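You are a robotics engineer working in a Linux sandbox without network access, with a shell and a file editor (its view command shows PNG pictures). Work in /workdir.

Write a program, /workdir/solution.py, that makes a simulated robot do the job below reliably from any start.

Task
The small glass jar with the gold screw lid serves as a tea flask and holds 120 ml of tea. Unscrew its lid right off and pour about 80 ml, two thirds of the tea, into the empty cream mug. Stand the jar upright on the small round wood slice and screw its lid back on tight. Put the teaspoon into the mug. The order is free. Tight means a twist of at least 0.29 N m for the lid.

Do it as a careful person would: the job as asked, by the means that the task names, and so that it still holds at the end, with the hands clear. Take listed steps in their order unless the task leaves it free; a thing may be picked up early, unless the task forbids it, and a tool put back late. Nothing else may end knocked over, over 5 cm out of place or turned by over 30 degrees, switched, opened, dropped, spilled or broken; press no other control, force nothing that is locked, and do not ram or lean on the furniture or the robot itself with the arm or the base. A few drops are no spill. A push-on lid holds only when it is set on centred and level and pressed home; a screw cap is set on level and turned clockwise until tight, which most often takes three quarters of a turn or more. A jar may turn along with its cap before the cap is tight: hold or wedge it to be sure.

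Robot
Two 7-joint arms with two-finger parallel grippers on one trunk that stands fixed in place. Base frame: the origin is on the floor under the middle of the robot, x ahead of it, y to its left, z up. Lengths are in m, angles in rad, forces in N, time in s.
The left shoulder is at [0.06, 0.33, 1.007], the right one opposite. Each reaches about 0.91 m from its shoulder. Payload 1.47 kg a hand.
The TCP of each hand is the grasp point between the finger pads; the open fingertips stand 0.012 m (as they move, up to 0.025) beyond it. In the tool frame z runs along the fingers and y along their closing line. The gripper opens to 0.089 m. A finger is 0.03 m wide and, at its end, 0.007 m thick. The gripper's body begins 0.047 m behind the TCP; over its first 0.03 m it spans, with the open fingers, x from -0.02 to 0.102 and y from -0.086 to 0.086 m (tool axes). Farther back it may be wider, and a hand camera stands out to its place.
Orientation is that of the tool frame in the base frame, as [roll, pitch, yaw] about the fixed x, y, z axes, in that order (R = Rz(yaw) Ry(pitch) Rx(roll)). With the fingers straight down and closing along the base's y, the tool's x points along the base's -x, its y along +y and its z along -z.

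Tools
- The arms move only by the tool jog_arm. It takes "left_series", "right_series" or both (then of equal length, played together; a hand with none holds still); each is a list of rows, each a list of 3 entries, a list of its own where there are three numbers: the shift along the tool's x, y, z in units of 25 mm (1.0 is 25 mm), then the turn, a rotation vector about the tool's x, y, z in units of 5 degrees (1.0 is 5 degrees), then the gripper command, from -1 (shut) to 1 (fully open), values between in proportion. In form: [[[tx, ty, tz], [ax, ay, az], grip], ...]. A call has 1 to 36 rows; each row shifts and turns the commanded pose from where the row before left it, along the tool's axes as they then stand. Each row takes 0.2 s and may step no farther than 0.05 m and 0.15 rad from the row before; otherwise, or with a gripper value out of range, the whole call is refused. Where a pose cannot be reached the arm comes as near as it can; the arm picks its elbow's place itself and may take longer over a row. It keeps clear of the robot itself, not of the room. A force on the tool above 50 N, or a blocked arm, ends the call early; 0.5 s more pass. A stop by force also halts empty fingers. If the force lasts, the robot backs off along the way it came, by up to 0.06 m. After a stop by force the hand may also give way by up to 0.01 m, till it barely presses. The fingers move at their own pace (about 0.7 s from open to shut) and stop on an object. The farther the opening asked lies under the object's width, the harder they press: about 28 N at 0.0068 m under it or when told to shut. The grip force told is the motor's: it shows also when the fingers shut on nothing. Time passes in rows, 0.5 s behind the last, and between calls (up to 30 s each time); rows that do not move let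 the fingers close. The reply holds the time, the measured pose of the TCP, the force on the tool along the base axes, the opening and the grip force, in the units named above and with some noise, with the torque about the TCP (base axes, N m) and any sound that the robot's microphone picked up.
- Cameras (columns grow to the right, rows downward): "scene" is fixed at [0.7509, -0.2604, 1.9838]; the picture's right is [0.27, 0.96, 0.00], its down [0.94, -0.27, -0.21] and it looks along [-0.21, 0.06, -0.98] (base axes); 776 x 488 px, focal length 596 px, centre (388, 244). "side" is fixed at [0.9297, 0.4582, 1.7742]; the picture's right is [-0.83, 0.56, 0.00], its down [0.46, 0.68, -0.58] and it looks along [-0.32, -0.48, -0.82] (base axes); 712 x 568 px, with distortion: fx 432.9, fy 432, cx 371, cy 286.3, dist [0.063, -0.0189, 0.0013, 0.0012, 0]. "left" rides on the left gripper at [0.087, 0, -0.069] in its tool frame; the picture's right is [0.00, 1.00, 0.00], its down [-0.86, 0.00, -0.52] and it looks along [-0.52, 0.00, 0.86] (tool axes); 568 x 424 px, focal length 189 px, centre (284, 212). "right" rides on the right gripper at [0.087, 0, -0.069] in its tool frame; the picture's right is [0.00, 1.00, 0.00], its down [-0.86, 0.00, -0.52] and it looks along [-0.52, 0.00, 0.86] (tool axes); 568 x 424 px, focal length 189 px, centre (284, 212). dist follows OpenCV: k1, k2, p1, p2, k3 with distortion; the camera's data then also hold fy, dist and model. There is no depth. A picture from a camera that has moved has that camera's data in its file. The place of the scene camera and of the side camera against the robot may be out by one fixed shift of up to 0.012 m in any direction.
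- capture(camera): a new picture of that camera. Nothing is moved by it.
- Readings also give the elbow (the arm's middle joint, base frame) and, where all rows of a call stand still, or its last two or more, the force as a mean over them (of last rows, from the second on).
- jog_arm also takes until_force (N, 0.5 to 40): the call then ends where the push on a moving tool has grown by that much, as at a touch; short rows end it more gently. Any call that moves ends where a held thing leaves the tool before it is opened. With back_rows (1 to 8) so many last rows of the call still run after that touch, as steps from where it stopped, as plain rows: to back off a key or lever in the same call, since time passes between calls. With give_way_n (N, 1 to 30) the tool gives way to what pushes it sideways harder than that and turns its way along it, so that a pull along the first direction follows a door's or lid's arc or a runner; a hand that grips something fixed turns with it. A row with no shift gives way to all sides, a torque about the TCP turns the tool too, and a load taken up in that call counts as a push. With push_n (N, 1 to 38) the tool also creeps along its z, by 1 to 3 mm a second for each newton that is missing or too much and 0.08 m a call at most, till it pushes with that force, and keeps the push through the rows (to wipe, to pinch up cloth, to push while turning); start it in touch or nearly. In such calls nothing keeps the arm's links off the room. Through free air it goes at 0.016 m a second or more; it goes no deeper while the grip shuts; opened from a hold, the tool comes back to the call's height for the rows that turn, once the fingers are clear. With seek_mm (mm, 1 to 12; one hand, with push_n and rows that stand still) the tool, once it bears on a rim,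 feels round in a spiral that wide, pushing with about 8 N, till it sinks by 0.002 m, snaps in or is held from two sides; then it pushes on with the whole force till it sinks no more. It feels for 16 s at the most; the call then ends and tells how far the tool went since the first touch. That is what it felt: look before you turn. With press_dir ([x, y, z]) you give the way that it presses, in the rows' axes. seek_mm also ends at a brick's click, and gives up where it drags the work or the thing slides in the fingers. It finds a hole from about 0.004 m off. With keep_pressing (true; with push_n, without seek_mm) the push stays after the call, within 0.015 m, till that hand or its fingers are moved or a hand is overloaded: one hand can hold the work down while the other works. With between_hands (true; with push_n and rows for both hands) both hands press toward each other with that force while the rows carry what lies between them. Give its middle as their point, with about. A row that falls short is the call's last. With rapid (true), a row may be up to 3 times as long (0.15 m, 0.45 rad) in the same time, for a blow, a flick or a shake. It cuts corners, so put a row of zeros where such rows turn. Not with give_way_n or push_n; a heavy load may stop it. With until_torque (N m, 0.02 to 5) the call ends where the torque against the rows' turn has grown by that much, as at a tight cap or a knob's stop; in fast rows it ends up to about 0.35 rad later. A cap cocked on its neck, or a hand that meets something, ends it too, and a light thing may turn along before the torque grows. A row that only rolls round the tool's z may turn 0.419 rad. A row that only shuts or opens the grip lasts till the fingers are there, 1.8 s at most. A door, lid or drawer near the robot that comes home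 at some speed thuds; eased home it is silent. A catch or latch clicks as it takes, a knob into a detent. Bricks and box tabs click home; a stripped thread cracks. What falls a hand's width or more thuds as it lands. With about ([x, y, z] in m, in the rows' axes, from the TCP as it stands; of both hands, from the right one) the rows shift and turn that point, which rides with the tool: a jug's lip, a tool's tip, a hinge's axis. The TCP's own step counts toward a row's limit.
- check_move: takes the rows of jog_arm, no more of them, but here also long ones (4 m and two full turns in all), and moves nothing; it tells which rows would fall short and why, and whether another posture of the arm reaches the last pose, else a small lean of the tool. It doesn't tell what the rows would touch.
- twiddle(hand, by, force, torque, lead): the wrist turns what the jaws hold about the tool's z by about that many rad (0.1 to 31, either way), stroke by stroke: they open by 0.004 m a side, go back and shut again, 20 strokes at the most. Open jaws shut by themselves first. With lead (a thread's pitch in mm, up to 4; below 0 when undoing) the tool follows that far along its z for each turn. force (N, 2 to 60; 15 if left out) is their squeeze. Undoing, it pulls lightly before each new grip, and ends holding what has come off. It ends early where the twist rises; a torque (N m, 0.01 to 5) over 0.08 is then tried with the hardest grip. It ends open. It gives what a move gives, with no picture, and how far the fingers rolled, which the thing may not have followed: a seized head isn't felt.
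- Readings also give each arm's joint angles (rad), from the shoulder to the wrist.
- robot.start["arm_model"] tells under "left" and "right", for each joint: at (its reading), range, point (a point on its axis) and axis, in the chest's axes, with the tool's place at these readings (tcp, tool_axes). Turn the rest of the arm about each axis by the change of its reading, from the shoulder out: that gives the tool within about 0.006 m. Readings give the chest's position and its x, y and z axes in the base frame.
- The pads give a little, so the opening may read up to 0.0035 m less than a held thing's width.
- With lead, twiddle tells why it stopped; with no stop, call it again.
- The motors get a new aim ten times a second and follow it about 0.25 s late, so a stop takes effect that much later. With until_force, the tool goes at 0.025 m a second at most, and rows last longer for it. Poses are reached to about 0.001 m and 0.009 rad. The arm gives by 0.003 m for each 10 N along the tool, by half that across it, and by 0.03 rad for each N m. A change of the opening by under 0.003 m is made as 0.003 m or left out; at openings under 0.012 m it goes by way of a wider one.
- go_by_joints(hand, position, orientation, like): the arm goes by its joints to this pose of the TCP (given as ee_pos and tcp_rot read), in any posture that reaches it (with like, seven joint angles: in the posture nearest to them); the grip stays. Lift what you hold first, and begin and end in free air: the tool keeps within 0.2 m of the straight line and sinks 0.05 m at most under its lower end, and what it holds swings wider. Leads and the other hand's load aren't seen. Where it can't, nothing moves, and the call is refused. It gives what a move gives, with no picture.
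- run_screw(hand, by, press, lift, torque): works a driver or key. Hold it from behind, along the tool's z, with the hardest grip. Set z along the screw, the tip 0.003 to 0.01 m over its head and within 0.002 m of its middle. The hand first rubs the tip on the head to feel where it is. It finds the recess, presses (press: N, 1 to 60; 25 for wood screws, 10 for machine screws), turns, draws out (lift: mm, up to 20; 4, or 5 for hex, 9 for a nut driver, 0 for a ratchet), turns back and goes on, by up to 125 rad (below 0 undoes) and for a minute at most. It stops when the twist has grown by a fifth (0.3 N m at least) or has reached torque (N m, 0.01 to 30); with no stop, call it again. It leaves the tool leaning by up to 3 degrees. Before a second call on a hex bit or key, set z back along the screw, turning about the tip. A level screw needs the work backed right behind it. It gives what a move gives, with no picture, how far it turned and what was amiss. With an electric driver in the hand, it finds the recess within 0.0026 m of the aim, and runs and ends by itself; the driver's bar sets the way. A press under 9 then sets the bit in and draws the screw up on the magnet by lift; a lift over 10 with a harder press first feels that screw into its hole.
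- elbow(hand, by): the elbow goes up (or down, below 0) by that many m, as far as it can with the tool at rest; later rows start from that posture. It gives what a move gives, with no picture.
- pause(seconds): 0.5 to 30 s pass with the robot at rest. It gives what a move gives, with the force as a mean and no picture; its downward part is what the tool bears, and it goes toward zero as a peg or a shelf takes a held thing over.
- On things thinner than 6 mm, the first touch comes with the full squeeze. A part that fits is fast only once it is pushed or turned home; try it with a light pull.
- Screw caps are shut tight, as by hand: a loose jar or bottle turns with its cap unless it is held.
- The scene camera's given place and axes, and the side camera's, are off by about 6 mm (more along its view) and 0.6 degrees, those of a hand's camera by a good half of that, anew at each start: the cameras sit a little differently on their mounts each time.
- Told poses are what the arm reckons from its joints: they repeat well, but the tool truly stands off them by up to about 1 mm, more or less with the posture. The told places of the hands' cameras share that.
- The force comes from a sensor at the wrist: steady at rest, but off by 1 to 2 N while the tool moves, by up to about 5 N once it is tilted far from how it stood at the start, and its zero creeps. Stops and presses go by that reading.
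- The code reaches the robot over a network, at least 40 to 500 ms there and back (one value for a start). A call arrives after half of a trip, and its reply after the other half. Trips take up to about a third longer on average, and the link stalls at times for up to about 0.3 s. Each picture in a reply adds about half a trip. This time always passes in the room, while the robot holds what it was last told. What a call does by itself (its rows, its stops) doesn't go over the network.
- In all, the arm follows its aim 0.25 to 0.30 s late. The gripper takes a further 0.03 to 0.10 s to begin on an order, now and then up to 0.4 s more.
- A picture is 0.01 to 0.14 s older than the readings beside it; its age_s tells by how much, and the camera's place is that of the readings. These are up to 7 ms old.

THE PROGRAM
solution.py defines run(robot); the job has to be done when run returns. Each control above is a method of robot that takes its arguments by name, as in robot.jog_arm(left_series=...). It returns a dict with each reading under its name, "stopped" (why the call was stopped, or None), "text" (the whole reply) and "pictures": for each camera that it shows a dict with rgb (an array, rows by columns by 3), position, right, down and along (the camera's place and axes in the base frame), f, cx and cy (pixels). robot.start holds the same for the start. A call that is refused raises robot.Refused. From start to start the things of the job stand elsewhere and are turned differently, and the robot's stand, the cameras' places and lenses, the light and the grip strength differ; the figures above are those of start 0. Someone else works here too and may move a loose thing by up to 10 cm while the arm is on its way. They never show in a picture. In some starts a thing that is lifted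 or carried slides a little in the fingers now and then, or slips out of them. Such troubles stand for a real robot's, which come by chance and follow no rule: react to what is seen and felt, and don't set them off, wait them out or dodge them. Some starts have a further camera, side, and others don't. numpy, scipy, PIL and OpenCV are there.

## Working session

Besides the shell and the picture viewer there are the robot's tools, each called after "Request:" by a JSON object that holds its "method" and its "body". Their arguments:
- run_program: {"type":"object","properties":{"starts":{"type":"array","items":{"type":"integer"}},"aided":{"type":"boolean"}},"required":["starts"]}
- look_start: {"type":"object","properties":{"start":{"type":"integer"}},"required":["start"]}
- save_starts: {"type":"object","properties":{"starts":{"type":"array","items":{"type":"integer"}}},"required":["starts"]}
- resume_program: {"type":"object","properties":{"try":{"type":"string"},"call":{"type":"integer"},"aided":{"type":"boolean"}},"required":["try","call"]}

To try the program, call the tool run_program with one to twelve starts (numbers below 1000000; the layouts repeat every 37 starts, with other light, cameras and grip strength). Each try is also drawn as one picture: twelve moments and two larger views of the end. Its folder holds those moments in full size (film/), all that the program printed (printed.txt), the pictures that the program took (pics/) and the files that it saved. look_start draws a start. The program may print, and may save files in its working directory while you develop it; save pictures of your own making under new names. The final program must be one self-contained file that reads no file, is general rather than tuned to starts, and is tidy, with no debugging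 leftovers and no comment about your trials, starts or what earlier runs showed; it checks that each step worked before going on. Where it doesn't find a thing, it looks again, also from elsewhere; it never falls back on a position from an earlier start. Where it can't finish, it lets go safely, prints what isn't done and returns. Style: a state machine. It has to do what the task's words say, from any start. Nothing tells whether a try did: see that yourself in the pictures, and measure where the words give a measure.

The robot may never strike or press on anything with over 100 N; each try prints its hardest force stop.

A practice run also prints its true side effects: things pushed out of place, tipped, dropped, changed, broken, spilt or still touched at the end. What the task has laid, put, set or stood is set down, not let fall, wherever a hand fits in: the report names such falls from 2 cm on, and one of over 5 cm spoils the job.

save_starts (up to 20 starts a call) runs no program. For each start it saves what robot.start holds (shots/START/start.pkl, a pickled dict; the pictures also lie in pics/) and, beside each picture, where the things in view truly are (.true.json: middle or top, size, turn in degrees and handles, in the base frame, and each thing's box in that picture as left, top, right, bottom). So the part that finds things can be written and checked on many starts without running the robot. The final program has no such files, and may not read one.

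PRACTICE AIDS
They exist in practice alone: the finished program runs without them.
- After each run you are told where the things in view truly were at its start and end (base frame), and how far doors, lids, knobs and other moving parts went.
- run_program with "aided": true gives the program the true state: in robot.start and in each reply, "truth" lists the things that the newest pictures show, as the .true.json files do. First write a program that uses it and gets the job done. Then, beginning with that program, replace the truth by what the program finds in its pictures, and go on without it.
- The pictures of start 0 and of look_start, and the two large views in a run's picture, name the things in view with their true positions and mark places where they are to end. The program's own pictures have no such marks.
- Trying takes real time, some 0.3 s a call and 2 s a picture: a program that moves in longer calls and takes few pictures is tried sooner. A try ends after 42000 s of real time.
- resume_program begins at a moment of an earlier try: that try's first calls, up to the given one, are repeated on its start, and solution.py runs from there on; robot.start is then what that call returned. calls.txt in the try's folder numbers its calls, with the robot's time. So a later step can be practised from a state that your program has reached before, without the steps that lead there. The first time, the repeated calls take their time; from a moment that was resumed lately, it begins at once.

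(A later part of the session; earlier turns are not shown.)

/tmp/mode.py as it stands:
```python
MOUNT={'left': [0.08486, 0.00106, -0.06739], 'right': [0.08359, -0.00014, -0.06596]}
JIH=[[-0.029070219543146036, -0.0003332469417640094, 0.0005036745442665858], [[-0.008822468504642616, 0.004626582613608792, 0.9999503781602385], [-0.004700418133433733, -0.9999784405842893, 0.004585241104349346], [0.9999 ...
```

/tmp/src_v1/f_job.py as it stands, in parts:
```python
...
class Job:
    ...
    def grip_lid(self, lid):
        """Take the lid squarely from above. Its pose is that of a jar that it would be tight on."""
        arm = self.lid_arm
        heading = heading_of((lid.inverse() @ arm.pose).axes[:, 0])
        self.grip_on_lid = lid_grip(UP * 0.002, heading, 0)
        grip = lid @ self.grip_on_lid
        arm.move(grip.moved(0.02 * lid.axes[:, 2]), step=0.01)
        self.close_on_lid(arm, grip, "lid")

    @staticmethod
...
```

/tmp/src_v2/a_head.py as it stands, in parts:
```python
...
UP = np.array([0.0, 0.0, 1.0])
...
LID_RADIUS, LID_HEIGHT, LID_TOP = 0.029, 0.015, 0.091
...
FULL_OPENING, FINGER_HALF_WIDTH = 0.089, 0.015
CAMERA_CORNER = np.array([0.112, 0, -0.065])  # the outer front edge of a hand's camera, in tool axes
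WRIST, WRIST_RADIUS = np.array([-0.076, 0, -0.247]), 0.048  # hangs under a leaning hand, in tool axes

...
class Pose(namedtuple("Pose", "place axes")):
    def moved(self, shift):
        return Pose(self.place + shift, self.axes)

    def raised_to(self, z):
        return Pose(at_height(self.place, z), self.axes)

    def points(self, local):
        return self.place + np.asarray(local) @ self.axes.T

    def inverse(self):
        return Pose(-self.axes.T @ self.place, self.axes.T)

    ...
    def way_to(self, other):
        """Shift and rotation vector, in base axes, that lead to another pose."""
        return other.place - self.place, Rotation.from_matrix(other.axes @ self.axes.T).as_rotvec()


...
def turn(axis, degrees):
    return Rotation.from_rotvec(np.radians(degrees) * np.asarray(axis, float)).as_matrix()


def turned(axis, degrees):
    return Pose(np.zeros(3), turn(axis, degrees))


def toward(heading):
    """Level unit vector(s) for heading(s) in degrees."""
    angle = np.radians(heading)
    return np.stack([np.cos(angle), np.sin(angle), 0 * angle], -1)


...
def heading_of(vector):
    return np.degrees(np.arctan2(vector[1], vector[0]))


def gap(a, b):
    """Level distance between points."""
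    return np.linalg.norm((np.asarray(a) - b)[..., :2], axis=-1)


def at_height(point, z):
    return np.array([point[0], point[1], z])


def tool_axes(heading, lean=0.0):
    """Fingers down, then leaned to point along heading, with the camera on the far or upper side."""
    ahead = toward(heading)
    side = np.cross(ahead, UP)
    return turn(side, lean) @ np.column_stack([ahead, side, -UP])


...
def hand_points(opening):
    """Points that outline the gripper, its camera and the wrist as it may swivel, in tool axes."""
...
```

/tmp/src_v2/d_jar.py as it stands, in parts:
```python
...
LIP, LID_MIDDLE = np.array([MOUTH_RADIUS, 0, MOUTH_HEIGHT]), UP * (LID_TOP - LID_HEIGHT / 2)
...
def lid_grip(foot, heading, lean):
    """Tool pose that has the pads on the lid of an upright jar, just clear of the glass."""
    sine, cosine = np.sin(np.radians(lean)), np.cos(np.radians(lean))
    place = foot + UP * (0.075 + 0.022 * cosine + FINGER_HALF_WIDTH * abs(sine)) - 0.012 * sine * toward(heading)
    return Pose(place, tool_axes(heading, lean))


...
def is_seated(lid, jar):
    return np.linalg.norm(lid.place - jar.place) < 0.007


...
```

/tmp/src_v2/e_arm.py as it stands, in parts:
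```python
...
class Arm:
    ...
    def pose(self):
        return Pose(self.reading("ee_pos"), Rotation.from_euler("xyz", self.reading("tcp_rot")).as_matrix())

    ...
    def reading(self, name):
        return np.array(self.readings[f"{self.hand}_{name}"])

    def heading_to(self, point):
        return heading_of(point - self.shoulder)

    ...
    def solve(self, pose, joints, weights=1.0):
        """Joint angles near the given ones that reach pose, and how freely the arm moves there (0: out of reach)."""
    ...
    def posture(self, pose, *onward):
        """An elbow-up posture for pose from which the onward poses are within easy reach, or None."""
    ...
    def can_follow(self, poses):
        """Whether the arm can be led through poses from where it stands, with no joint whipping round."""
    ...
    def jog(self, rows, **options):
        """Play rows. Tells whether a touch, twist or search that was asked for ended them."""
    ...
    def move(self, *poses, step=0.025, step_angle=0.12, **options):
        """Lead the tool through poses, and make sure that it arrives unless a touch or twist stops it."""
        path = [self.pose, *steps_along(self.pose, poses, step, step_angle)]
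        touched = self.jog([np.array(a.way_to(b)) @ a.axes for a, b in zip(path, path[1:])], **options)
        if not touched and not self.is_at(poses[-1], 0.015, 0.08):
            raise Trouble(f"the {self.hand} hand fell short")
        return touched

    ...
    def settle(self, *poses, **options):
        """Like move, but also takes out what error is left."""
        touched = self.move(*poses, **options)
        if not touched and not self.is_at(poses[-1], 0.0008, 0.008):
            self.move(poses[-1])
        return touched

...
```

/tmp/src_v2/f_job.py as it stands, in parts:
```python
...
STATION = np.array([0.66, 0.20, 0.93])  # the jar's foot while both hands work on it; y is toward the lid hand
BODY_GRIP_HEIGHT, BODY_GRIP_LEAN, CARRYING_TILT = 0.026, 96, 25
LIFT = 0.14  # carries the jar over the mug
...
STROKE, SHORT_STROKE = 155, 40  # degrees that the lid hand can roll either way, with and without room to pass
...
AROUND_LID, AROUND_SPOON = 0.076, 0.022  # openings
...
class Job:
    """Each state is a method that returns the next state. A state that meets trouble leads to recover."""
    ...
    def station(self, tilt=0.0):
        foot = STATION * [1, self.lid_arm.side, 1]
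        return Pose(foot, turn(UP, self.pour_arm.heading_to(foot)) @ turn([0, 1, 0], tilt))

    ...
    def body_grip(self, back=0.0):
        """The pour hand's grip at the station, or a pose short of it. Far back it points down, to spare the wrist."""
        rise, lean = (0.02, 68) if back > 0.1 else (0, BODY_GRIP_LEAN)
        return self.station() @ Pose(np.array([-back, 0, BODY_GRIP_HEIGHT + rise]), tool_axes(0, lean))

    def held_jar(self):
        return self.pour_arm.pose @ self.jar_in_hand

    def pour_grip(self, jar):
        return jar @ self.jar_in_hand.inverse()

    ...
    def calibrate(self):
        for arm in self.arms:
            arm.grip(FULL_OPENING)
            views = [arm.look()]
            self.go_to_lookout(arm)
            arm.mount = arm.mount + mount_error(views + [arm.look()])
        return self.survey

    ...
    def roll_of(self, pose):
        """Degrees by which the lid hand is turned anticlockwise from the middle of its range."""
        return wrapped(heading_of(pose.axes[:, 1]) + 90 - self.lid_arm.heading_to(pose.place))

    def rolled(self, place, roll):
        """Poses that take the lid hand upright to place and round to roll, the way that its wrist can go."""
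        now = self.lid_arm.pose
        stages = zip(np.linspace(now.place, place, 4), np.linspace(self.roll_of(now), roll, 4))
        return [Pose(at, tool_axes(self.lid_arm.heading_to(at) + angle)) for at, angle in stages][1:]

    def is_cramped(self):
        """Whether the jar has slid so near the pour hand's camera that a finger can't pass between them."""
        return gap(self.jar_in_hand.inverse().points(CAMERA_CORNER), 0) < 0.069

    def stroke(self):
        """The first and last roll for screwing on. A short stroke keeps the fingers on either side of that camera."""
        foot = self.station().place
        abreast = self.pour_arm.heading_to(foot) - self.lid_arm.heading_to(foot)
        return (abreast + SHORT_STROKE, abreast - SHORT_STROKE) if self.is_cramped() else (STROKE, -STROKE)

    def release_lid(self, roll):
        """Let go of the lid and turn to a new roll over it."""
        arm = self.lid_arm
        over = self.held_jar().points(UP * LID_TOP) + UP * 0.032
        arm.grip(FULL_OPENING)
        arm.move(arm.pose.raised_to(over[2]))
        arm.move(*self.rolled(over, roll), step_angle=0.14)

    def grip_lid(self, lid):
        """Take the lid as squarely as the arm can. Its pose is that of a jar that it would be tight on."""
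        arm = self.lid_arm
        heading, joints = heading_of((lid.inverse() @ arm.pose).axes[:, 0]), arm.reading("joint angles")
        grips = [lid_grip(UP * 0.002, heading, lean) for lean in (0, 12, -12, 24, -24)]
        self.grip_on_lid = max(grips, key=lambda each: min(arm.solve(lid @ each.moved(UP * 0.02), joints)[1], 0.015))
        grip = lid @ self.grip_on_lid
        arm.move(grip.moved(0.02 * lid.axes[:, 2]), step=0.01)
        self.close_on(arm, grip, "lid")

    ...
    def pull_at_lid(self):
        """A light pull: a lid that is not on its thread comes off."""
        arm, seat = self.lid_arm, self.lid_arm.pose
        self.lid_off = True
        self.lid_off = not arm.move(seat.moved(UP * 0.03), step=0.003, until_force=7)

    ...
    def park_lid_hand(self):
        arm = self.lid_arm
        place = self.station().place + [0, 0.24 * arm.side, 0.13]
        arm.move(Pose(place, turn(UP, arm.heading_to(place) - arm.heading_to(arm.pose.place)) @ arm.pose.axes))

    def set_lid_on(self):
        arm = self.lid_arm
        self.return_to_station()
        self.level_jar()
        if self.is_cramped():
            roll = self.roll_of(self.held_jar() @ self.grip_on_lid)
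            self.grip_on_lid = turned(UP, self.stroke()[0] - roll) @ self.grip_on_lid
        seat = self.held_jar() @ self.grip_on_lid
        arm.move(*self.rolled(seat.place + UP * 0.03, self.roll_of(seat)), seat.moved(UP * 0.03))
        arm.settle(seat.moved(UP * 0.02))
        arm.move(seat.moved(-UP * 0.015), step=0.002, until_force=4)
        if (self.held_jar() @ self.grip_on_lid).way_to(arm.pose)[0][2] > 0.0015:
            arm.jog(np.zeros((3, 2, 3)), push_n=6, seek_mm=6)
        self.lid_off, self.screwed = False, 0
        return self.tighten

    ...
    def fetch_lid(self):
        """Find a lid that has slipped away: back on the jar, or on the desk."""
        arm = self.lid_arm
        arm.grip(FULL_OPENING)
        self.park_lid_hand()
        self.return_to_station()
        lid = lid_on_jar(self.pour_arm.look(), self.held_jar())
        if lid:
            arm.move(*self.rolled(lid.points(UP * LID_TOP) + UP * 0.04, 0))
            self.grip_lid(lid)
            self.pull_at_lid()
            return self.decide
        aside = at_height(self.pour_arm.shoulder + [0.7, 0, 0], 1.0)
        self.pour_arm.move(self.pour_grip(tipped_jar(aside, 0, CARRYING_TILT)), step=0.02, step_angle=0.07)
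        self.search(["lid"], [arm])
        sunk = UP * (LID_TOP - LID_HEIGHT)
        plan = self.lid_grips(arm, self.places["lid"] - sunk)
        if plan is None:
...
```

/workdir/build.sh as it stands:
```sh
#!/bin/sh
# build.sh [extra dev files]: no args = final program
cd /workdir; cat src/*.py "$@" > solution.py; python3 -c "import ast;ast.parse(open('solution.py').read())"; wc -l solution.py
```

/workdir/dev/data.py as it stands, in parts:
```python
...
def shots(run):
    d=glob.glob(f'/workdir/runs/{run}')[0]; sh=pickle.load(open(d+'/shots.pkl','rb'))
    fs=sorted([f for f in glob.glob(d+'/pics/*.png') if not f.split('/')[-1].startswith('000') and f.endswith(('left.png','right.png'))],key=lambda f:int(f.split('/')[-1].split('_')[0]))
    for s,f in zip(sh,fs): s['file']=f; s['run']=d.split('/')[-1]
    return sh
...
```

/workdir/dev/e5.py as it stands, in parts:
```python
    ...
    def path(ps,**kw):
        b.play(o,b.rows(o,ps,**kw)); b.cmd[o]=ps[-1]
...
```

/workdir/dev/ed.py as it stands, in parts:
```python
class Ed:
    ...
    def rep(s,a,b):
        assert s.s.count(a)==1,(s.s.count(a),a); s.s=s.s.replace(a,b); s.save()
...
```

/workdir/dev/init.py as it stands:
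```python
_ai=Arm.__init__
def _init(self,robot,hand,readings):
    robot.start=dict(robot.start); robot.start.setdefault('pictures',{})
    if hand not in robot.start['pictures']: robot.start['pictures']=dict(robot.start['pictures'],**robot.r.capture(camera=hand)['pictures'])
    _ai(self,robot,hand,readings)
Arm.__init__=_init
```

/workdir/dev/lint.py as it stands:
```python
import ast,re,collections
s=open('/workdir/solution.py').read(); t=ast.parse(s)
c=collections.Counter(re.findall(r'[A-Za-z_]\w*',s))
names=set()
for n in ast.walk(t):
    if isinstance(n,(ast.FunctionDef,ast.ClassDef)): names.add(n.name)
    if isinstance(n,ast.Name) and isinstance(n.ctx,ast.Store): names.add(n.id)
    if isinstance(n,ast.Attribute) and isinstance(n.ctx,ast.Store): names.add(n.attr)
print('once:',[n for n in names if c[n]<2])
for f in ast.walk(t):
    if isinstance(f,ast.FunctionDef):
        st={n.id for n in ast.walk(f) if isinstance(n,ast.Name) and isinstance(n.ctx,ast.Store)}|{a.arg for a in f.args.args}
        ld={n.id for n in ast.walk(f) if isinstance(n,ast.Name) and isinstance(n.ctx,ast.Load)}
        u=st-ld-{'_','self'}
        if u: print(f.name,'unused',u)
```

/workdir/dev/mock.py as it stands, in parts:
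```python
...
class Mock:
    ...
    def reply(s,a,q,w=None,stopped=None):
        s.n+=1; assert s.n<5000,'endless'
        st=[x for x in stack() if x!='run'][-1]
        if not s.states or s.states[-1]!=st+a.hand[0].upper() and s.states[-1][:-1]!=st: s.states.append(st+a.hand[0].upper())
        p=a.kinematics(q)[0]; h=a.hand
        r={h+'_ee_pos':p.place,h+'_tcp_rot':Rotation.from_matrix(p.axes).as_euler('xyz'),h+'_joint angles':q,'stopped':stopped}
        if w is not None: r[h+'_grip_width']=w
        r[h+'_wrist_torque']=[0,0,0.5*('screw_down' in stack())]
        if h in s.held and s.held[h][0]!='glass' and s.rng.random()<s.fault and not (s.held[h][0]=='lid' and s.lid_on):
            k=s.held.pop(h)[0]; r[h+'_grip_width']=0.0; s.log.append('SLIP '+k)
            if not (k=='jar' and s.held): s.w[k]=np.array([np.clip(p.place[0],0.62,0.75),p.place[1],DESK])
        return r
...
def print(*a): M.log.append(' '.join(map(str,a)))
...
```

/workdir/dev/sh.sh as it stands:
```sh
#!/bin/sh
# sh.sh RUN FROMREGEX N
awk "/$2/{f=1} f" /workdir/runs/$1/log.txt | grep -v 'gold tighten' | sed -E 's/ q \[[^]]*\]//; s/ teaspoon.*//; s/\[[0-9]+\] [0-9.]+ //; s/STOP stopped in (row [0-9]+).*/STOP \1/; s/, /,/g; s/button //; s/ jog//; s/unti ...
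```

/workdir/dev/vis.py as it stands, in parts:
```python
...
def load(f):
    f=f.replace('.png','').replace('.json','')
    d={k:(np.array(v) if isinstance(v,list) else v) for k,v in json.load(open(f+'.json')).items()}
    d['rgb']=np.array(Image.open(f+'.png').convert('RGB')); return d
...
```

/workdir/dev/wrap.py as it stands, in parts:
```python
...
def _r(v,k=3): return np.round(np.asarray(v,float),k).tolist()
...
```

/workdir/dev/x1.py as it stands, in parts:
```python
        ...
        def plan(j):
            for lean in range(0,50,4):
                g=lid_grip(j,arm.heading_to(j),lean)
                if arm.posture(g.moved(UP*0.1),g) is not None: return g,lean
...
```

```bash
cd /workdir && cat > /tmp/j4.py <<'EOF'
exec(open('/workdir/dev/data.py').read())
import types
st=pickle.load(open('/workdir/shots/2866/start.pkl','rb'))
job=Job(types.SimpleNamespace(start=st)); L,R=job.arms; job.lid_arm,job.pour_arm=R,L
s=pickle.load(open('/workdir/runs/040_start2866/shots.pkl','rb'))[-1]; R.readings.update(s['readings'])
BOX=np.array([[0.04,-0.025,-0.11],[0.112,0.025,-0.065]])
def room(pose,op):
    p=(job.pour_grip(job.station()).inverse()@pose).points(hand_points(op))
    return np.linalg.norm(p-np.clip(p,*BOX),axis=1).min()
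j0=job.body_grip().inverse()@job.station(); foot=job.station().place
offs=(0,20,40,60,75,90,105,120,140,160,180)
print(' '*32,offs)
for name,j in [('2866',Pose(*s['jih']))]+[((sw,sl),turned([0,1,0],sw)@j0@Pose(-UP*sl,np.eye(3))) for sw,sl in((0,0),(0,.01),(0,.02),(6,0),(6,.01),(12,0),(12,.01),(18,0),(18,.01),(-10,0))]:
    job.jar_in_hand=j
    for what,z,op in(('shut',0.002,0.058),('open',0.004,0.089),('over',0.026,0.089)):
        print('%-12s gap %.3f %s'%(name,gap(j.inverse().points(CAMERA_CORNER),0),what),[int(1000*room(lid_grip(foot+UP*z,L.heading_to(foot)+o,0),op)) for o in offs])
print([(z,round(R.solve(Pose(at_height(foot,z),tool_axes(0)),R.reading('joint angles'))[1],3)) for z in(1.05,1.07,1.09,1.1,1.11,1.12)])
EOF
python3 /tmp/j4.py
```

```text
                                 (0, 20, 40, 60, 75, 90, 105, 120, 140, 160, 180)
2866         gap 0.067 shut [25, 19, 14, 0, 0, 0, 0, 0, 14, 20, 23]
2866         gap 0.067 open [26, 21, 14, 0, 0, 0, 0, 0, 15, 21, 25]
2866         gap 0.067 over [46, 37, 18, 7, 6, 8, 6, 8, 19, 38, 46]
(0, 0)       gap 0.076 shut [38, 32, 22, 9, 7, 9, 7, 9, 22, 32, 34]
(0, 0)       gap 0.076 open [39, 34, 23, 6, 4, 6, 4, 6, 23, 34, 36]
(0, 0)       gap 0.076 over [59, 46, 28, 18, 16, 18, 16, 18, 28, 46, 57]
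(0, 0.01)    gap 0.076 shut [29, 26, 19, 3, 2, 3, 2, 3, 19, 23, 24]
(0, 0.01)    gap 0.076 open [31, 27, 20, 0, 0, 0, 0, 0, 20, 25, 26]
(0, 0.01)    gap 0.076 over [50, 44, 27, 15, 14, 15, 14, 15, 27, 44, 48]
(0, 0.02)    gap 0.076 shut [22, 18, 13, 0, 0, 0, 0, 0, 13, 14, 14]
(0, 0.02)    gap 0.076 open [23, 20, 14, 0, 0, 0, 0, 0, 14, 16, 16]
(0, 0.02)    gap 0.076 over [41, 35, 23, 7, 5, 7, 5, 7, 23, 35, 38]
(6, 0)       gap 0.065 shut [26, 20, 13, 0, 0, 0, 0, 0, 13, 20, 26]
(6, 0)       gap 0.065 open [28, 22, 13, 0, 0, 0, 0, 0, 13, 22, 28]
(6, 0)       gap 0.065 over [47, 36, 17, 6, 4, 6, 4, 6, 17, 36, 47]
(6, 0.01)    gap 0.065 shut [17, 14, 6, 0, 0, 0, 0, 0, 6, 14, 16]
(6, 0.01)    gap 0.065 open [19, 15, 8, 0, 0, 0, 0, 0, 8, 15, 18]
(6, 0.01)    gap 0.065 over [39, 32, 16, 2, 1, 2, 1, 2, 16, 32, 39]
(12, 0)      gap 0.053 shut [16, 11, 4, 0, 0, 0, 0, 0, 4, 11, 16]
(12, 0)      gap 0.053 open [17, 13, 4, 0, 0, 0, 0, 0, 4, 13, 17]
(12, 0)      gap 0.053 over [36, 25, 8, 0, 0, 0, 0, 0, 8, 25, 36]
(12, 0.01)   gap 0.053 shut [9, 6, 0, 0, 0, 0, 0, 0, 0, 6, 6]
(12, 0.01)   gap 0.053 open [11, 7, 0, 0, 0, 0, 0, 0, 0, 7, 8]
(12, 0.01)   gap 0.053 over [27, 21, 6, 0, 0, 0, 0, 0, 6, 21, 27]
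(18, 0)      gap 0.040 shut [4, 3, 0, 0, 0, 0, 0, 0, 0, 3, 4]
(18, 0)      gap 0.040 open [6, 5, 0, 0, 0, 0, 0, 0, 0, 5, 6]
(18, 0)      gap 0.040 over [28, 14, 0, 0, 0, 0, 0, 0, 0, 14, 28]
(18, 0.01)   gap 0.040 shut [1, 0, 0, 0, 0, 0, 0, 0, 0, 0, 0]
(18, 0.01)   gap 0.040 open [0, 0, 0, 0, 0, 0, 0, 0, 0, 0, 0]
(18, 0.01)   gap 0.040 over [18, 11, 0, 0, 0, 0, 0, 0, 0, 11, 18]
(-10, 0)     gap 0.093 shut [59, 53, 40, 31, 29, 31, 29, 31, 40, 48, 48]
(-10, 0)     gap 0.093 open [61, 55, 39, 27, 25, 27, 25, 27, 39, 50, 50]
(-10, 0)     gap 0.093 over [76, 60, 45, 37, 35, 37, 35, 37, 45, 60, 72]
[(1.05, np.float64(0.063)), (1.07, np.float64(0.056)), (1.09, np.float64(0.045)), (1.1, np.float64(0.038)), (1.11, np.float64(0.03)), (1.12, np.float64(0.015))]
```

```bash
cd /workdir && cat dev/ed.py | head -20 && cat > /tmp/e1.py <<'EOF'
import sys; sys.path.insert(0,'/workdir/dev')
from ed import Ed
e=Ed('a_head.py')
e.rep('''CAMERA_CORNER = np.array([0.112, 0, -0.065])  # the outer front edge of a hand's camera, in tool axes
''','''CAMERA_BOX = np.array([[0.04, -0.025, -0.11], [0.112, 0.025, -0.065]])  # round a hand's camera, in tool axes
''')
e=Ed('f_job.py')
e.rep('points(CAMERA_CORNER), 0)','points(CAMERA_BOX[1] * [1, 0, 1]), 0)')
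e.rep('abreast = self.pour_arm.heading_to(foot) - self.lid_arm.heading_to(foot)','abreast = (self.pour_arm.heading_to(foot) - self.lid_arm.heading_to(foot)) % 180')
e.rep('''    def release_lid(self, roll):
''','''    def handiest(self, lid, *grips):
        """The first grip that is in reach and clear of the pour hand, turned round the lid as little as need be."""
        def suits(pose):
            points = (self.pour_arm.pose.inverse() @ pose).points(hand_points(AROUND_LID))
            room = np.linalg.norm(points - np.clip(points, *CAMERA_BOX), axis=1).min()
            return self.lid_arm.posture(pose.moved(0.025 * lid.axes[:, 2])) is not None, min(room, 0.002)

        (first, last), options = self.stroke(), []
        for grip in grips:
            roll = self.roll_of(lid @ grip)
            turns = np.unique(np.clip(np.arange(-300, 301, 20), last - roll, first - roll))
            options += [turned(UP, angle) @ grip for angle in sorted(turns, key=abs)]
        return max(options, key=lambda option: suits(lid @ option))

    def release_lid(self, roll):
''')
e.rep('''        heading, joints = heading_of((lid.inverse() @ arm.pose).axes[:, 0]), arm.reading("joint angles")
        grips = [lid_grip(UP * 0.002, heading, lean) for lean in (0, 12, -12, 24, -24)]
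        self.grip_on_lid = max(grips, key=lambda each: min(arm.solve(lid @ each.moved(UP * 0.02), joints)[1], 0.015))
        grip = lid @ self.grip_on_lid
        arm.move(grip.moved(0.02 * lid.axes[:, 2]), step=0.01)
''','''        heading = heading_of((lid.inverse() @ arm.pose).axes[:, 0])
        grips = [lid_grip(UP * 0.002, heading, lean) for lean in (0, 12, -12, 24, -24, 36, -36)]
        self.grip_on_lid = grips[0] if is_seated(lid, self.held_jar()) else self.handiest(lid, *grips)
        grip = lid @ self.grip_on_lid
        arm.move(*self.rolled(arm.pose.place, self.roll_of(grip)), grip.moved(0.02 * lid.axes[:, 2]), step=0.01)
''')
e.rep('''    def set_lid_on(self):
        arm = self.lid_arm
''','''    def set_lid_on(self):
        """A lid that lands on the rim feels for the neck. If it finds none, it is left centred, to be taken anew."""
        arm = self.lid_arm
''')
e.rep('''        if self.is_cramped():
            roll = self.roll_of(self.held_jar() @ self.grip_on_lid)
            self.grip_on_lid = turned(UP, self.stroke()[0] - roll) @ self.grip_on_lid
''','''        self.grip_on_lid = self.handiest(self.held_jar(), self.grip_on_lid)
''')
e.rep('''        if (self.held_jar() @ self.grip_on_lid).way_to(arm.pose)[0][2] > 0.0015:
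            arm.jog(np.zeros((3, 2, 3)), push_n=6, seek_mm=6)
''','''        landed = arm.pose
        if (self.held_jar() @ self.grip_on_lid).way_to(landed)[0][2] > 0.0015:
            arm.jog(np.zeros((3, 2, 3)), push_n=6, seek_mm=6)
            if arm.pose.place[2] > landed.place[2] - 0.006:
                arm.settle(arm.pose.moved(UP * 0.01), landed.moved(UP * 0.006), landed, step=0.002)
''')
EOF
python3 /tmp/e1.py && ./build.sh && python3 dev/lint.py; cat > /tmp/j5.py <<'EOF'
exec(open('/workdir/dev/data.py').read())
import types
from multiprocessing import Pool
st=pickle.load(open('/workdir/shots/2866/start.pkl','rb'))
def put(a,p):
    q=a.posture(p)
    a.readings.update({a.hand+'_ee_pos':p.place,a.hand+'_tcp_rot':Rotation.from_matrix(p.axes).as_euler('xyz')})
    if q is not None: a.readings[a.hand+'_joint angles']=q
def one(arg):
    order,(sw,sl),tilt=arg
    job=Job(types.SimpleNamespace(start=st)); job.lid_arm,job.pour_arm=job.arms[::order]; A,P=job.lid_arm,job.pour_arm
    job.jar_in_hand=turned([0,1,0],sw)@job.body_grip().inverse()@job.station()@Pose(-UP*sl,np.eye(3))
    put(P,job.pour_grip(job.station())); jar=job.held_jar(); out=[]
    def room(pose):
        p=(P.pose.inverse()@pose).points(hand_points(AROUND_LID)); return 1000*np.linalg.norm(p-np.clip(p,*CAMERA_BOX),axis=1).min()
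    t0=time.time()
    for h in range(0,360,45):
        over=jar.points(UP*LID_TOP)+UP*0.032; put(A,Pose(over,tool_axes(A.heading_to(over)+job.stroke()[0])))
        ax=turn(toward(h+90),tilt); lid=jar@Pose(LID_MIDDLE+tilt/30*0.014*toward(h)+UP*0.002-ax@LID_MIDDLE,ax)
        heading=heading_of((lid.inverse()@A.pose).axes[:,0])
        g=job.handiest(lid,*[lid_grip(UP*0.002,heading,l) for l in(0,12,-12,24,-24,36,-36)]); G=lid@g
        ok=A.can_follow(job.rolled(A.pose.place,job.roll_of(G))+[G.moved(0.02*lid.axes[:,2]),G,G.moved(UP*0.03)])
        put(A,G.moved(UP*0.02)); S=jar@job.handiest(jar,g)
        ok2=A.can_follow(job.rolled(S.place+UP*0.03,job.roll_of(S))+[S.moved(UP*0.03),S])
        out.append('%2.0f:%4.0f/%2.0f%s%4.0f/%2.0f%s'%(np.degrees(np.arccos(min(1,-g.axes[2,2]))),job.roll_of(G),room(G),' ' if ok else '!',job.roll_of(S),room(S),' ' if ok2 else '!'))
    return '%s %2d,%2d t%d '%(A.hand[0],sw,sl*1000,tilt)+'|'.join(out)+' %.1fs'%((time.time()-t0)/8)
with Pool(4) as p:
    for l in p.map(one,list(itertools.product((1,-1),((0,0),(6,0.003),(12,0.005)),(15,30)))): print(l)
EOF
OMP_NUM_THREADS=1 python3 /tmp/j5.py 2>&1 | grep -v Gimbal | grep -v a.readings
```

```text
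class Ed:
    def __init__(s,p): s.p='/workdir/src/'+p; s.s=open(s.p).read()
    def rep(s,a,b):
        assert s.s.count(a)==1,(s.s.count(a),a); s.s=s.s.replace(a,b); s.save()
    def between(s,a,b,new):
        i=s.s.index(a); j=s.s.index(b,i); s.s=s.s[:i]+new+s.s[j:]; s.save()
    def save(s): open(s.p,'w').write(s.s)
1615 solution.py
once: ['__matmul__', '__missing__']
  return list(map(*args))
  return list(map(*args))
  return list(map(*args))
  return list(map(*args))
l  0, 0 t15 12:  54/51   55/23 | 0: 154/22  155/ 3 | 0: 154/ 2  155/ 3 | 0:  94/10   94/22 | 0:  94/ 6   95/21 | 0:  78/19   76/32 |12:  15/16   15/15 |24:  53/25   54/ 9  1.2s
l  0, 0 t30 24:  34/63   34/ 7 | 0: 153/38  155/ 3 | 0: 154/ 8  155/ 3 | 0:  90/ 3   91/26 |12:-107/ 9 -107/43 |36: -80/ 8  -82/30 |36:  36/ 3  -44/13 |36:  28/29  -49/14  1.3s
l  6, 3 t15 12:  54/36   55/12 | 0:  93/30   93/13 | 0:  93/16   93/13 | 0:  94/ 4   94/13 | 0:  55/ 2   55/24 | 0:  75/ 6   73/19 |12:  33/ 9   33/ 7 |24:  53/13   54/ 0  0.4s
l  6, 3 t30 24:  38/48   38/ 0 | 0:  92/37   93/13 | 0:  92/27   90/13 |12:  94/13   94/22 |24:  94/ 2   94/24 |36:  94/ 3   91/25 |36:  51/ 0   50/ 0 |36:  13/16   15/ 0  0.4s
l 12, 5 t15 12:  54/24   55/ 0 | 0:  93/17   93/ 4 | 0:  93/ 9   93/ 4 |12:  94/ 7   94/15 |12:  75/ 5   74/22 |24:  94/ 4   92/18 |12:  33/ 2   33/ 0 |24:  53/ 4   54/ 0  0.4s
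l 12, 5 t30 24:  38/34   38/ 0 | 0:  92/31   93/ 4 | 0:  92/21   90/ 4 |12:  94/ 4   94/15 |24:  59/ 4   94/17 |12:  78/ 0   73/ 0 |36:  51/ 0   50/ 0 |36:  13/ 5   15/ 0  0.4s
r  0, 0 t15 12:  58/35   56/ 9 |24:  54/33   55/13 |12:  -6/17   -6/ 4 | 0: 154/17  155/29 | 0: 154/ 8  155/29 | 0: 155/17  154/29 | 0: 155/31  154/29 | 0: 155/44  155/29  1.2s
r  0, 0 t30 24:  41/48   39/ 6 |36:  29/40   33/ 2 |36:  31/ 5   52/15 |36:  76/ 4   78/29 |12: 153/ 5   99/37 | 0: 155/ 2  153/30 | 0: 134/37  132/34 | 0: 135/64  137/34  1.3s
r  6, 3 t15 12: 166/22  166/ 3 |24: 166/12  166/ 0 |12: 166/ 6  165/ 4 | 0: 165/ 4  166/13 |12: 165/ 8  108/37 | 0: 147/ 5  146/19 | 0: 147/22  145/19 | 0: 147/37  146/18  0.5s
r  6, 3 t30 24: 149/38  150/ 0 |36: 166/16  165/ 0 |36: 165/ 0  162/ 0 |36:  86/ 3   90/26 |24: 146/10   91/26 |12: 148/ 4  106/35 | 0: 146/26  142/22 | 0: 146/49  147/18  0.5s
r 12, 5 t15 12: 166/12  126/ 0 |24: 166/ 2  166/ 0 |12: 166/ 1  166/ 0 |24:  87/ 4   88/18 |12: 146/ 5  108/24 |12: 147/11  106/23 | 0: 147/10  145/ 8 | 0: 147/27  146/ 8  0.4s
r 12, 5 t30 24: 149/29  150/ 0 |36: 166/ 5  165/ 0 |36: 165/ 0  162/ 0 |12: 164/ 0  166/ 0 |24: 128/ 4   91/19 |12: 130/ 5  106/23 | 0: 146/16  142/ 9 | 0: 146/41  147/ 8  0.4s
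```

```bash
cd /workdir && cat > /tmp/e2.py <<'EOF'
import sys; sys.path.insert(0,'/workdir/dev')
from ed import Ed
e=Ed('f_job.py')
e.rep('''        (first, last), options = self.stroke(), []
        for grip in grips:
            roll = self.roll_of(lid @ grip)
            turns = np.unique(np.clip(np.arange(-300, 301, 20), last - roll, first - roll))
            options += [turned(UP, angle) @ grip for angle in sorted(turns, key=abs)]
        return max(options, key=lambda option: suits(lid @ option))
''','''        options = [turned(UP, angle) @ grip for grip in grips for angle in sorted(range(-300, 301, 20), key=abs)
                   if angle == 0 or abs(self.roll_of(lid @ grip) + angle) < STROKE]
        return max(options, key=lambda option: suits(lid @ option))
''')
e.rep('''        over = self.held_jar().points(UP * LID_TOP) + UP * 0.032
        arm.grip(FULL_OPENING)
        arm.move(arm.pose.raised_to(over[2]))
        arm.move(*self.rolled(over, roll), step_angle=0.14)
''','''        arm.grip(FULL_OPENING)
        arm.move(arm.pose.raised_to(OVER_STATION - 0.03))
        arm.move(*self.rolled_over_jar(roll), step_angle=0.14)
''')
e.rep('''    def is_cramped(self):
''','''    def rolled_over_jar(self, roll):
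        """Likewise, but first up to where the fingers clear the pour hand's camera."""
        now, over = self.lid_arm.pose, at_height(self.station().place, OVER_STATION)
        upright = Pose(at_height(now.place, OVER_STATION), tool_axes(heading_of(now.axes[:, 1]) + 90))
        return [upright] + [pose.raised_to(OVER_STATION) for pose in self.rolled(over, roll)]

    def is_cramped(self):
''')
e.rep('''        arm.move(*self.rolled(arm.pose.place, self.roll_of(grip)), grip.moved(0.02 * lid.axes[:, 2]), step=0.01)
''','''        arm.move(*self.rolled_over_jar(self.roll_of(grip)), grip.moved(0.02 * lid.axes[:, 2]), step=0.01)
''')
e.rep('''        arm.move(*self.rolled(seat.place + UP * 0.03, self.roll_of(seat)), seat.moved(UP * 0.03))
''','''        arm.move(*self.rolled_over_jar(self.roll_of(seat)), seat.moved(UP * 0.03))
''')
e.rep('''            arm.move(*self.rolled(lid.points(UP * LID_TOP) + UP * 0.04, 0))
''','''            arm.move(*self.rolled_over_jar(np.mean(self.stroke())))
''')
e.rep('''BODY_GRIP_HEIGHT, BODY_GRIP_LEAN,''','''OVER_STATION = 1.085  # the height at which the lid hand turns to a new roll
BODY_GRIP_HEIGHT, BODY_GRIP_LEAN,''')
EOF
python3 /tmp/e2.py && ./build.sh && python3 dev/lint.py; OMP_NUM_THREADS=1 python3 /tmp/j5.py 2>/dev/null | grep -v ' 0, 0'; sed -i "s/for what,z,op in((.*/for what,z,op in(('shut',0.058,0.058),('over',0.058,0.089)):/" /tmp/j4.py; python3 /tmp/j4.py | grep -E '^\((12|18)'
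```

```text
1618 solution.py
once: ['__missing__', '__matmul__']
l  6, 3 t15 12:  54/36   55/12 | 0:  93/30   93/13 | 0:  93/16   93/13 | 0:  94/ 4   94/13 | 0:  55/ 2   55/24 | 0:  75/ 6   73/19 |12:  33/ 9   33/ 7 |24:  53/13  -67/10  1.2s
l  6, 3 t30 24:  38/48  -63/ 5 | 0:  92/37   93/13 | 0:  92/27   90/13 |12: -86/13  -86/22 |24:-104/10  -83/22 |36: -85/ 2  -88/25 |36:  51/ 0  -71/19 |36:  13/16  -66/17  1.3s
l 12, 5 t15 12:  54/24  -86/14 | 0:  93/17   93/ 4 | 0:  93/ 9   93/ 4 |12: -86/ 7  -86/15 |12:-105/ 5 -106/22 |24: -86/ 3  -87/17 |12:  33/ 2  -88/15 |24:  53/ 4  -67/ 4  1.2s
l 12, 5 t30 24:  38/34  -83/14 | 0:  92/31   93/ 4 | 0:  92/21   90/ 4 |12: -86/ 4  -86/14 |24:-121/ 4  -83/14 |12:  78/ 0  -87/15 |36:  51/ 0  -71/11 |36:  13/ 5  -66/ 9  1.3s
r  6, 3 t15 12:  49/22   88/23 |24:  46/17   67/10 |12: -14/ 6  -15/ 4 | 0: 165/ 4  166/13 | 0: -54/ 2  -53/24 | 0: 147/ 5  146/19 | 0: 147/22  145/19 | 0: 147/37  146/18  1.2s
r  6, 3 t30 24:  55/42   71/15 |36:  22/20   66/17 |36:  41/ 0   63/14 |36:  85/ 2   88/25 |24: 146/10   91/26 |12: 148/ 4  106/35 | 0: 146/26  142/22 | 0: 146/49  147/18  1.2s
r 12, 5 t15 12:  49/ 7   88/15 |24:  46/ 4   67/ 4 |12: -35/ 1   86/14 |24:  86/ 3   87/17 |12: 146/ 5  108/24 |12: 147/11  106/23 | 0: 147/10  145/ 8 | 0: 147/27  146/ 8  1.2s
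r 12, 5 t30 24:  55/34   71/ 8 |36:  22/ 6   66/ 9 |36:  41/ 0   63/ 8 |12:  67/ 0   87/15 |24: 128/ 4   91/19 |12: 130/ 5  106/23 | 0: 146/16  142/ 9 | 0: 146/41  147/ 8  1.1sTraceback (most recent call last):
  File "/tmp/j4.py", line 16, in <module>
    print('%-12s gap %.3f %s'%(name,gap(j.inverse().points(CAMERA_CORNER),0),what),[int(1000*room(lid_grip(foot+UP*z,L.heading_to(foot)+o,0),op)) for o in offs])
                                                           ^^^^^^^^^^^^^
NameError: name 'CAMERA_CORNER' is not defined
```

```bash
cd /workdir && sed -i 's/CAMERA_CORNER/CAMERA_BOX[1]*[1,0,1]/' /tmp/j4.py; python3 /tmp/j4.py | grep -E '^\((12|18)'; sed -n 77,84p runs/036_start2866/calls.txt | tr '\n' ';'; cat dev/x5.py; cat > dev/x8.py <<'EOF'
def _hook(job):
    def first():
        L,R=job.arms; job.lid_arm,job.pour_arm=R,L
        L.asked_opening=0; L.load='glass'
        for a in job.arms: a.mount=np.array(MOUNT[a.hand])
        job.jar_in_hand=Pose(*map(np.array,JIH)); job.goal='close'; job.done={'pour'}; job.screwed=0
        return job.decide
    job.calibrate=first
    job.take_back=lambda:None
EOF
./build.sh dev/wrap.py dev/init.py dev/x8.py /tmp/mode.py
```

```text
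(12, 0)      gap 0.053 shut [37, 25, 14, 9, 9, 12, 9, 9, 14, 25, 37]
(12, 0)      gap 0.053 over [42, 26, 9, 0, 0, 1, 0, 0, 9, 26, 42]
(12, 0.01)   gap 0.053 shut [37, 25, 13, 8, 8, 10, 8, 8, 13, 25, 37]
(12, 0.01)   gap 0.053 over [41, 25, 8, 0, 0, 0, 0, 0, 8, 25, 41]
(18, 0)      gap 0.040 shut [24, 13, 1, 0, 0, 0, 0, 0, 1, 13, 24]
(18, 0)      gap 0.040 over [31, 15, 0, 0, 0, 0, 0, 0, 0, 15, 31]
(18, 0.01)   gap 0.040 shut [24, 13, 1, 0, 0, 0, 0, 0, 1, 13, 24]
(18, 0.01)   gap 0.040 over [31, 15, 0, 0, 0, 0, 0, 0, 0, 15, 31]
77 159.4 s jog_arm;78 160.3 s jog_arm;79 161.6 s jog_arm;80 162.6 s jog_arm;81 163.9 s jog_arm;82 164.2 s capture;83 166.9 s jog_arm;84 167.8 s jog_arm;def _hook(job):
    rng=np.random.default_rng(int(abs(job.robot.start['left_ee_pos'][0])*1e4)+int(abs(job.robot.start['pictures']['scene']['position'][0])*1e4))
    def once(name,f):
        orig=getattr(job,name)
        def w():
            setattr(job,name,orig); return f(orig)
        w.__name__=name; setattr(job,name,w)
    def tip(orig):
        arm=job.carrier
        pts,bare=job.desk_map
        ok=(bare>0.05)&(gap(pts,job.places['mug'])>0.14)&(gap(pts,arm.shoulder)<0.8)&(pts[:,0]>0.68)
        g=lid_grip(np.zeros(3),0,job.lean)
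        for _ in range(3000):
            p=rng.choice(pts[ok]); h=rng.uniform(0,360)
            pose=Pose(p-0.04*toward(h)+UP*0.042,turn(toward(h+90),72)@turn(UP,h+rng.choice([0,180])+rng.uniform(-15,15)))@g
            if pose.points(hand_points(0.089))[:,2].min()>DESK+0.015 and job.can_reach_down(arm,pose,0.089): break
        else: print('NO INJECT'); return orig()
        print('INJECT',p[:2],int(h))
        arm.travel(job.above(arm,pose),pose); arm.move(pose.moved(UP*0.03)); arm.move(pose,step=0.003,until_force=4)
        arm.grip(FULL_OPENING)
        raise Trouble('INJECTED tip')
    def skew(orig):
        orig(); arm=job.lid_arm
        arm.move(arm.pose.moved(-rng.uniform(0.008,0.018)*job.station().axes[:,0]),step=0.002)
        job.pull_at_lid(); job.park_lid_hand()
        raise Trouble('INJECTED skew')
    if MODE==0: once('hand_over',tip)
    if MODE==1: once('stand_jar',tip)
    once('set_lid_on',skew)
1697 solution.py
```

Request:
{"method": "resume_program", "body": {"try": "036_start2866", "call": 82, "aided": true}}

```text
start 2866: the program ran to its end; ended at 288 s after 54 calls; force stops 0; side effects: button jar is still touched; button jar/cap is still touched; picture: runs/042_start2866/film.png
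truly, at the start (base frame, m): button jar middle [0.765, 0.052, 0.794], turned -96.0 degrees; mug middle [0.745, 0.315, 0.797], turned -37.0 degrees; birch slice middle [0.798, 0.2, 0.754], turned -100.0 degrees; teaspoon middle [0.636, 0.428, 0.757], turned -98.0 degrees
truly, at the end (base frame, m): button jar middle [0.662, -0.201, 0.977], turned -59.0 degrees; mug middle [0.745, 0.315, 0.797], turned -37.0 degrees; birch slice middle [0.798, 0.2, 0.754], turned -100.0 degrees; teaspoon middle [0.636, 0.428, 0.757], turned -98.0 degrees; lid middle [0.663, -0.201, 1.017], turned -162.0 degrees; bead dish middle [0.705, -0.363, 0.77], turned -90.0 degrees; floral sheet middle [0.998, -0.316, 0.751], its own corners [[0.854, -0.308, 0.75], [0.951, -0.46, 0.75], [1.149, -0.333, 0.75], [1.052, -0.181, 0.755]], 100% lying open; planner back cover middle [1.033, -0.168, 0.755], turned to 184.8 degrees (shut 0.0, open 190.0); disc planner middle [1.031, -0.069, 0.766], turned -89.0 degrees; striped divider middle [1.029, -0.342, 0.752], its own corners [[0.918, -0.25, 0.754], [0.905, -0.429, 0.751], [1.14, -0.446, 0.751], [1.152, -0.266, 0.752]], 100% lying open; tree page middle [1.03, -0.341, 0.751], its own corners [[0.919, -0.249, 0.753], [0.907, -0.429, 0.751], [1.141, -0.445, 0.751], [1.154, -0.266, 0.752]], 100% lying open
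truly, parts that move: planner back cover turns from 0 (shut) to 190 (open) degrees: 184.8 at the start, 184.8 to 184.8 on the way, 184.8 at the end
```

```bash
cd /workdir && cp /tmp/final_v2.py solution.py && r=$(ls runs | tail -1) && echo $r && dev/sh.sh $r . 200 | grep -E "LOOK|Trouble|The |Not|STOP|Error|File" | cut -c1-150
```

```text
042_start2866
4 LOOK tighten left jar [.659,-.202,.972] t1 y-57.0 lid [.664,-.203,1.019] t18 y84.0
Trouble in tighten: the lid has not caught its thread
11 LOOK set_lid_on left jar [.661,-.204,.969] t2 y-57.0 lid [.665,-.203,1.048] t19 y84.0
16 set_lid_on r 18 {'force': 4} [.6609,-.2049,1.0458] [-3.134,-.424,1.37] F [-.1,.2,1.1] T [-.06,-.03,.01] w .0568 27.5 STOP row 8
17 set_lid_on r 3 {'push_n': 6,'seek_mm': 6} [.6603,-.2044,1.0359] [-3.14,-.419,1.368] F [-.1,-.3,2.1] T [-.02,-.01,.0] w .0568 27.7 STOP row 3
23 LOOK tighten left jar [.661,-.201,.972] t0 y-57.0 lid [.661,-.201,1.015] t0 y104.0
29 tighten r 11 {'force': 7} [.6622,-.2015,1.0381] [-3.142,.011,1.716] F [-.5,-1.9,.6] T [-.04,-.03,.01] w .0571 27.6 STOP row 9
42 LOOK tighten left jar [.66,-.202,.973] t1 y-57.0 lid [.66,-.202,1.015] t1 y23.0
48 tighten r 36 {'push_n': 5,'torque': .15} [.6607,-.2008,1.0209] [3.134,.004,-.051] F [-.8,-1.3,.1] T [-.04,.04,-.21] w .0578 27.8 STOP row 8
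53 tighten r 11 {'force': 7} [.6612,-.2008,1.0308] [3.129,.002,-.305] F [-.5,-.1,-3.8] T [.02,.04,.03] w .0578 28.3 STOP row 7
The lid is on by 264 degrees,with a twist of .51 N m.
Not done: standing the jar on the wood slice; putting the
```

```bash
cd /workdir && ./build.sh && (OMP_NUM_THREADS=1 timeout 550 python3 dev/mock.py 0 37 2>&1 | cut -c1-110 | tail -40 | awk '{$1="";print}' | sort | uniq -c | sort -rn | head -8); cat > dev/x9.py <<'EOF'
def _hook(job):
    rng=np.random.default_rng(int(abs(job.robot.start['left_ee_pos'][0])*1e4)+int(abs(job.robot.start['pictures']['scene']['position'][0])*1e4))
    orig=job.set_lid_on; plan=['skew','off'] if rng.random()<0.4 else ['off']
    def set_lid_on():
        what=plan.pop(0) if plan else None
        if what=='off':
            d=rng.uniform(0.004,0.009)*toward(rng.uniform(0,360)); print('INJECT off',_r(d*1000,1))
            job.grip_on_lid=job.grip_on_lid.moved(d)
        after=orig()
        if what=='skew':
            arm=job.lid_arm
            arm.move(arm.pose.moved(-rng.uniform(0.008,0.016)*job.station().axes[:,0]),step=0.002)
            job.pull_at_lid(); job.park_lid_hand(); print('INJECT skew'); return job.decide
        return after
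    job.set_lid_on=set_lid_on
    job.take_spoon=lambda:None
EOF
./build.sh dev/wrap.py dev/x9.py
```

```text
1618 solution.py
      1  r roll -20.0 (np.float64(0.037), 'pour') 3 s 1x drop 27
      1  r roll -20.0 (np.float64(0.031), 'pour') 21 s pass_jar_onR pass_jar_onL put_downL
      1  r roll -0.0 (np.float64(0.042), 'stand_jar') 10 s pass_jar_onR put_downL 1x drop 21
      1  r roll -0.0 (np.float64(0.027), 'pour') 4 s 1x drop 21
      1  l roll 0.0 (np.float64(0.04), 'set_lid_on') 3 s 1x drop 27
      1  l roll 0.0 (np.float64(0.01), 'pour') 6 s pass_jar_onR
      1  l roll 0.0 (np.float64(0.01), 'pour') 5 s pass_jar_onR
      1  l roll 0.0 (np.float64(0.007), 'pour') 4 s put_downL
1696 solution.py
```

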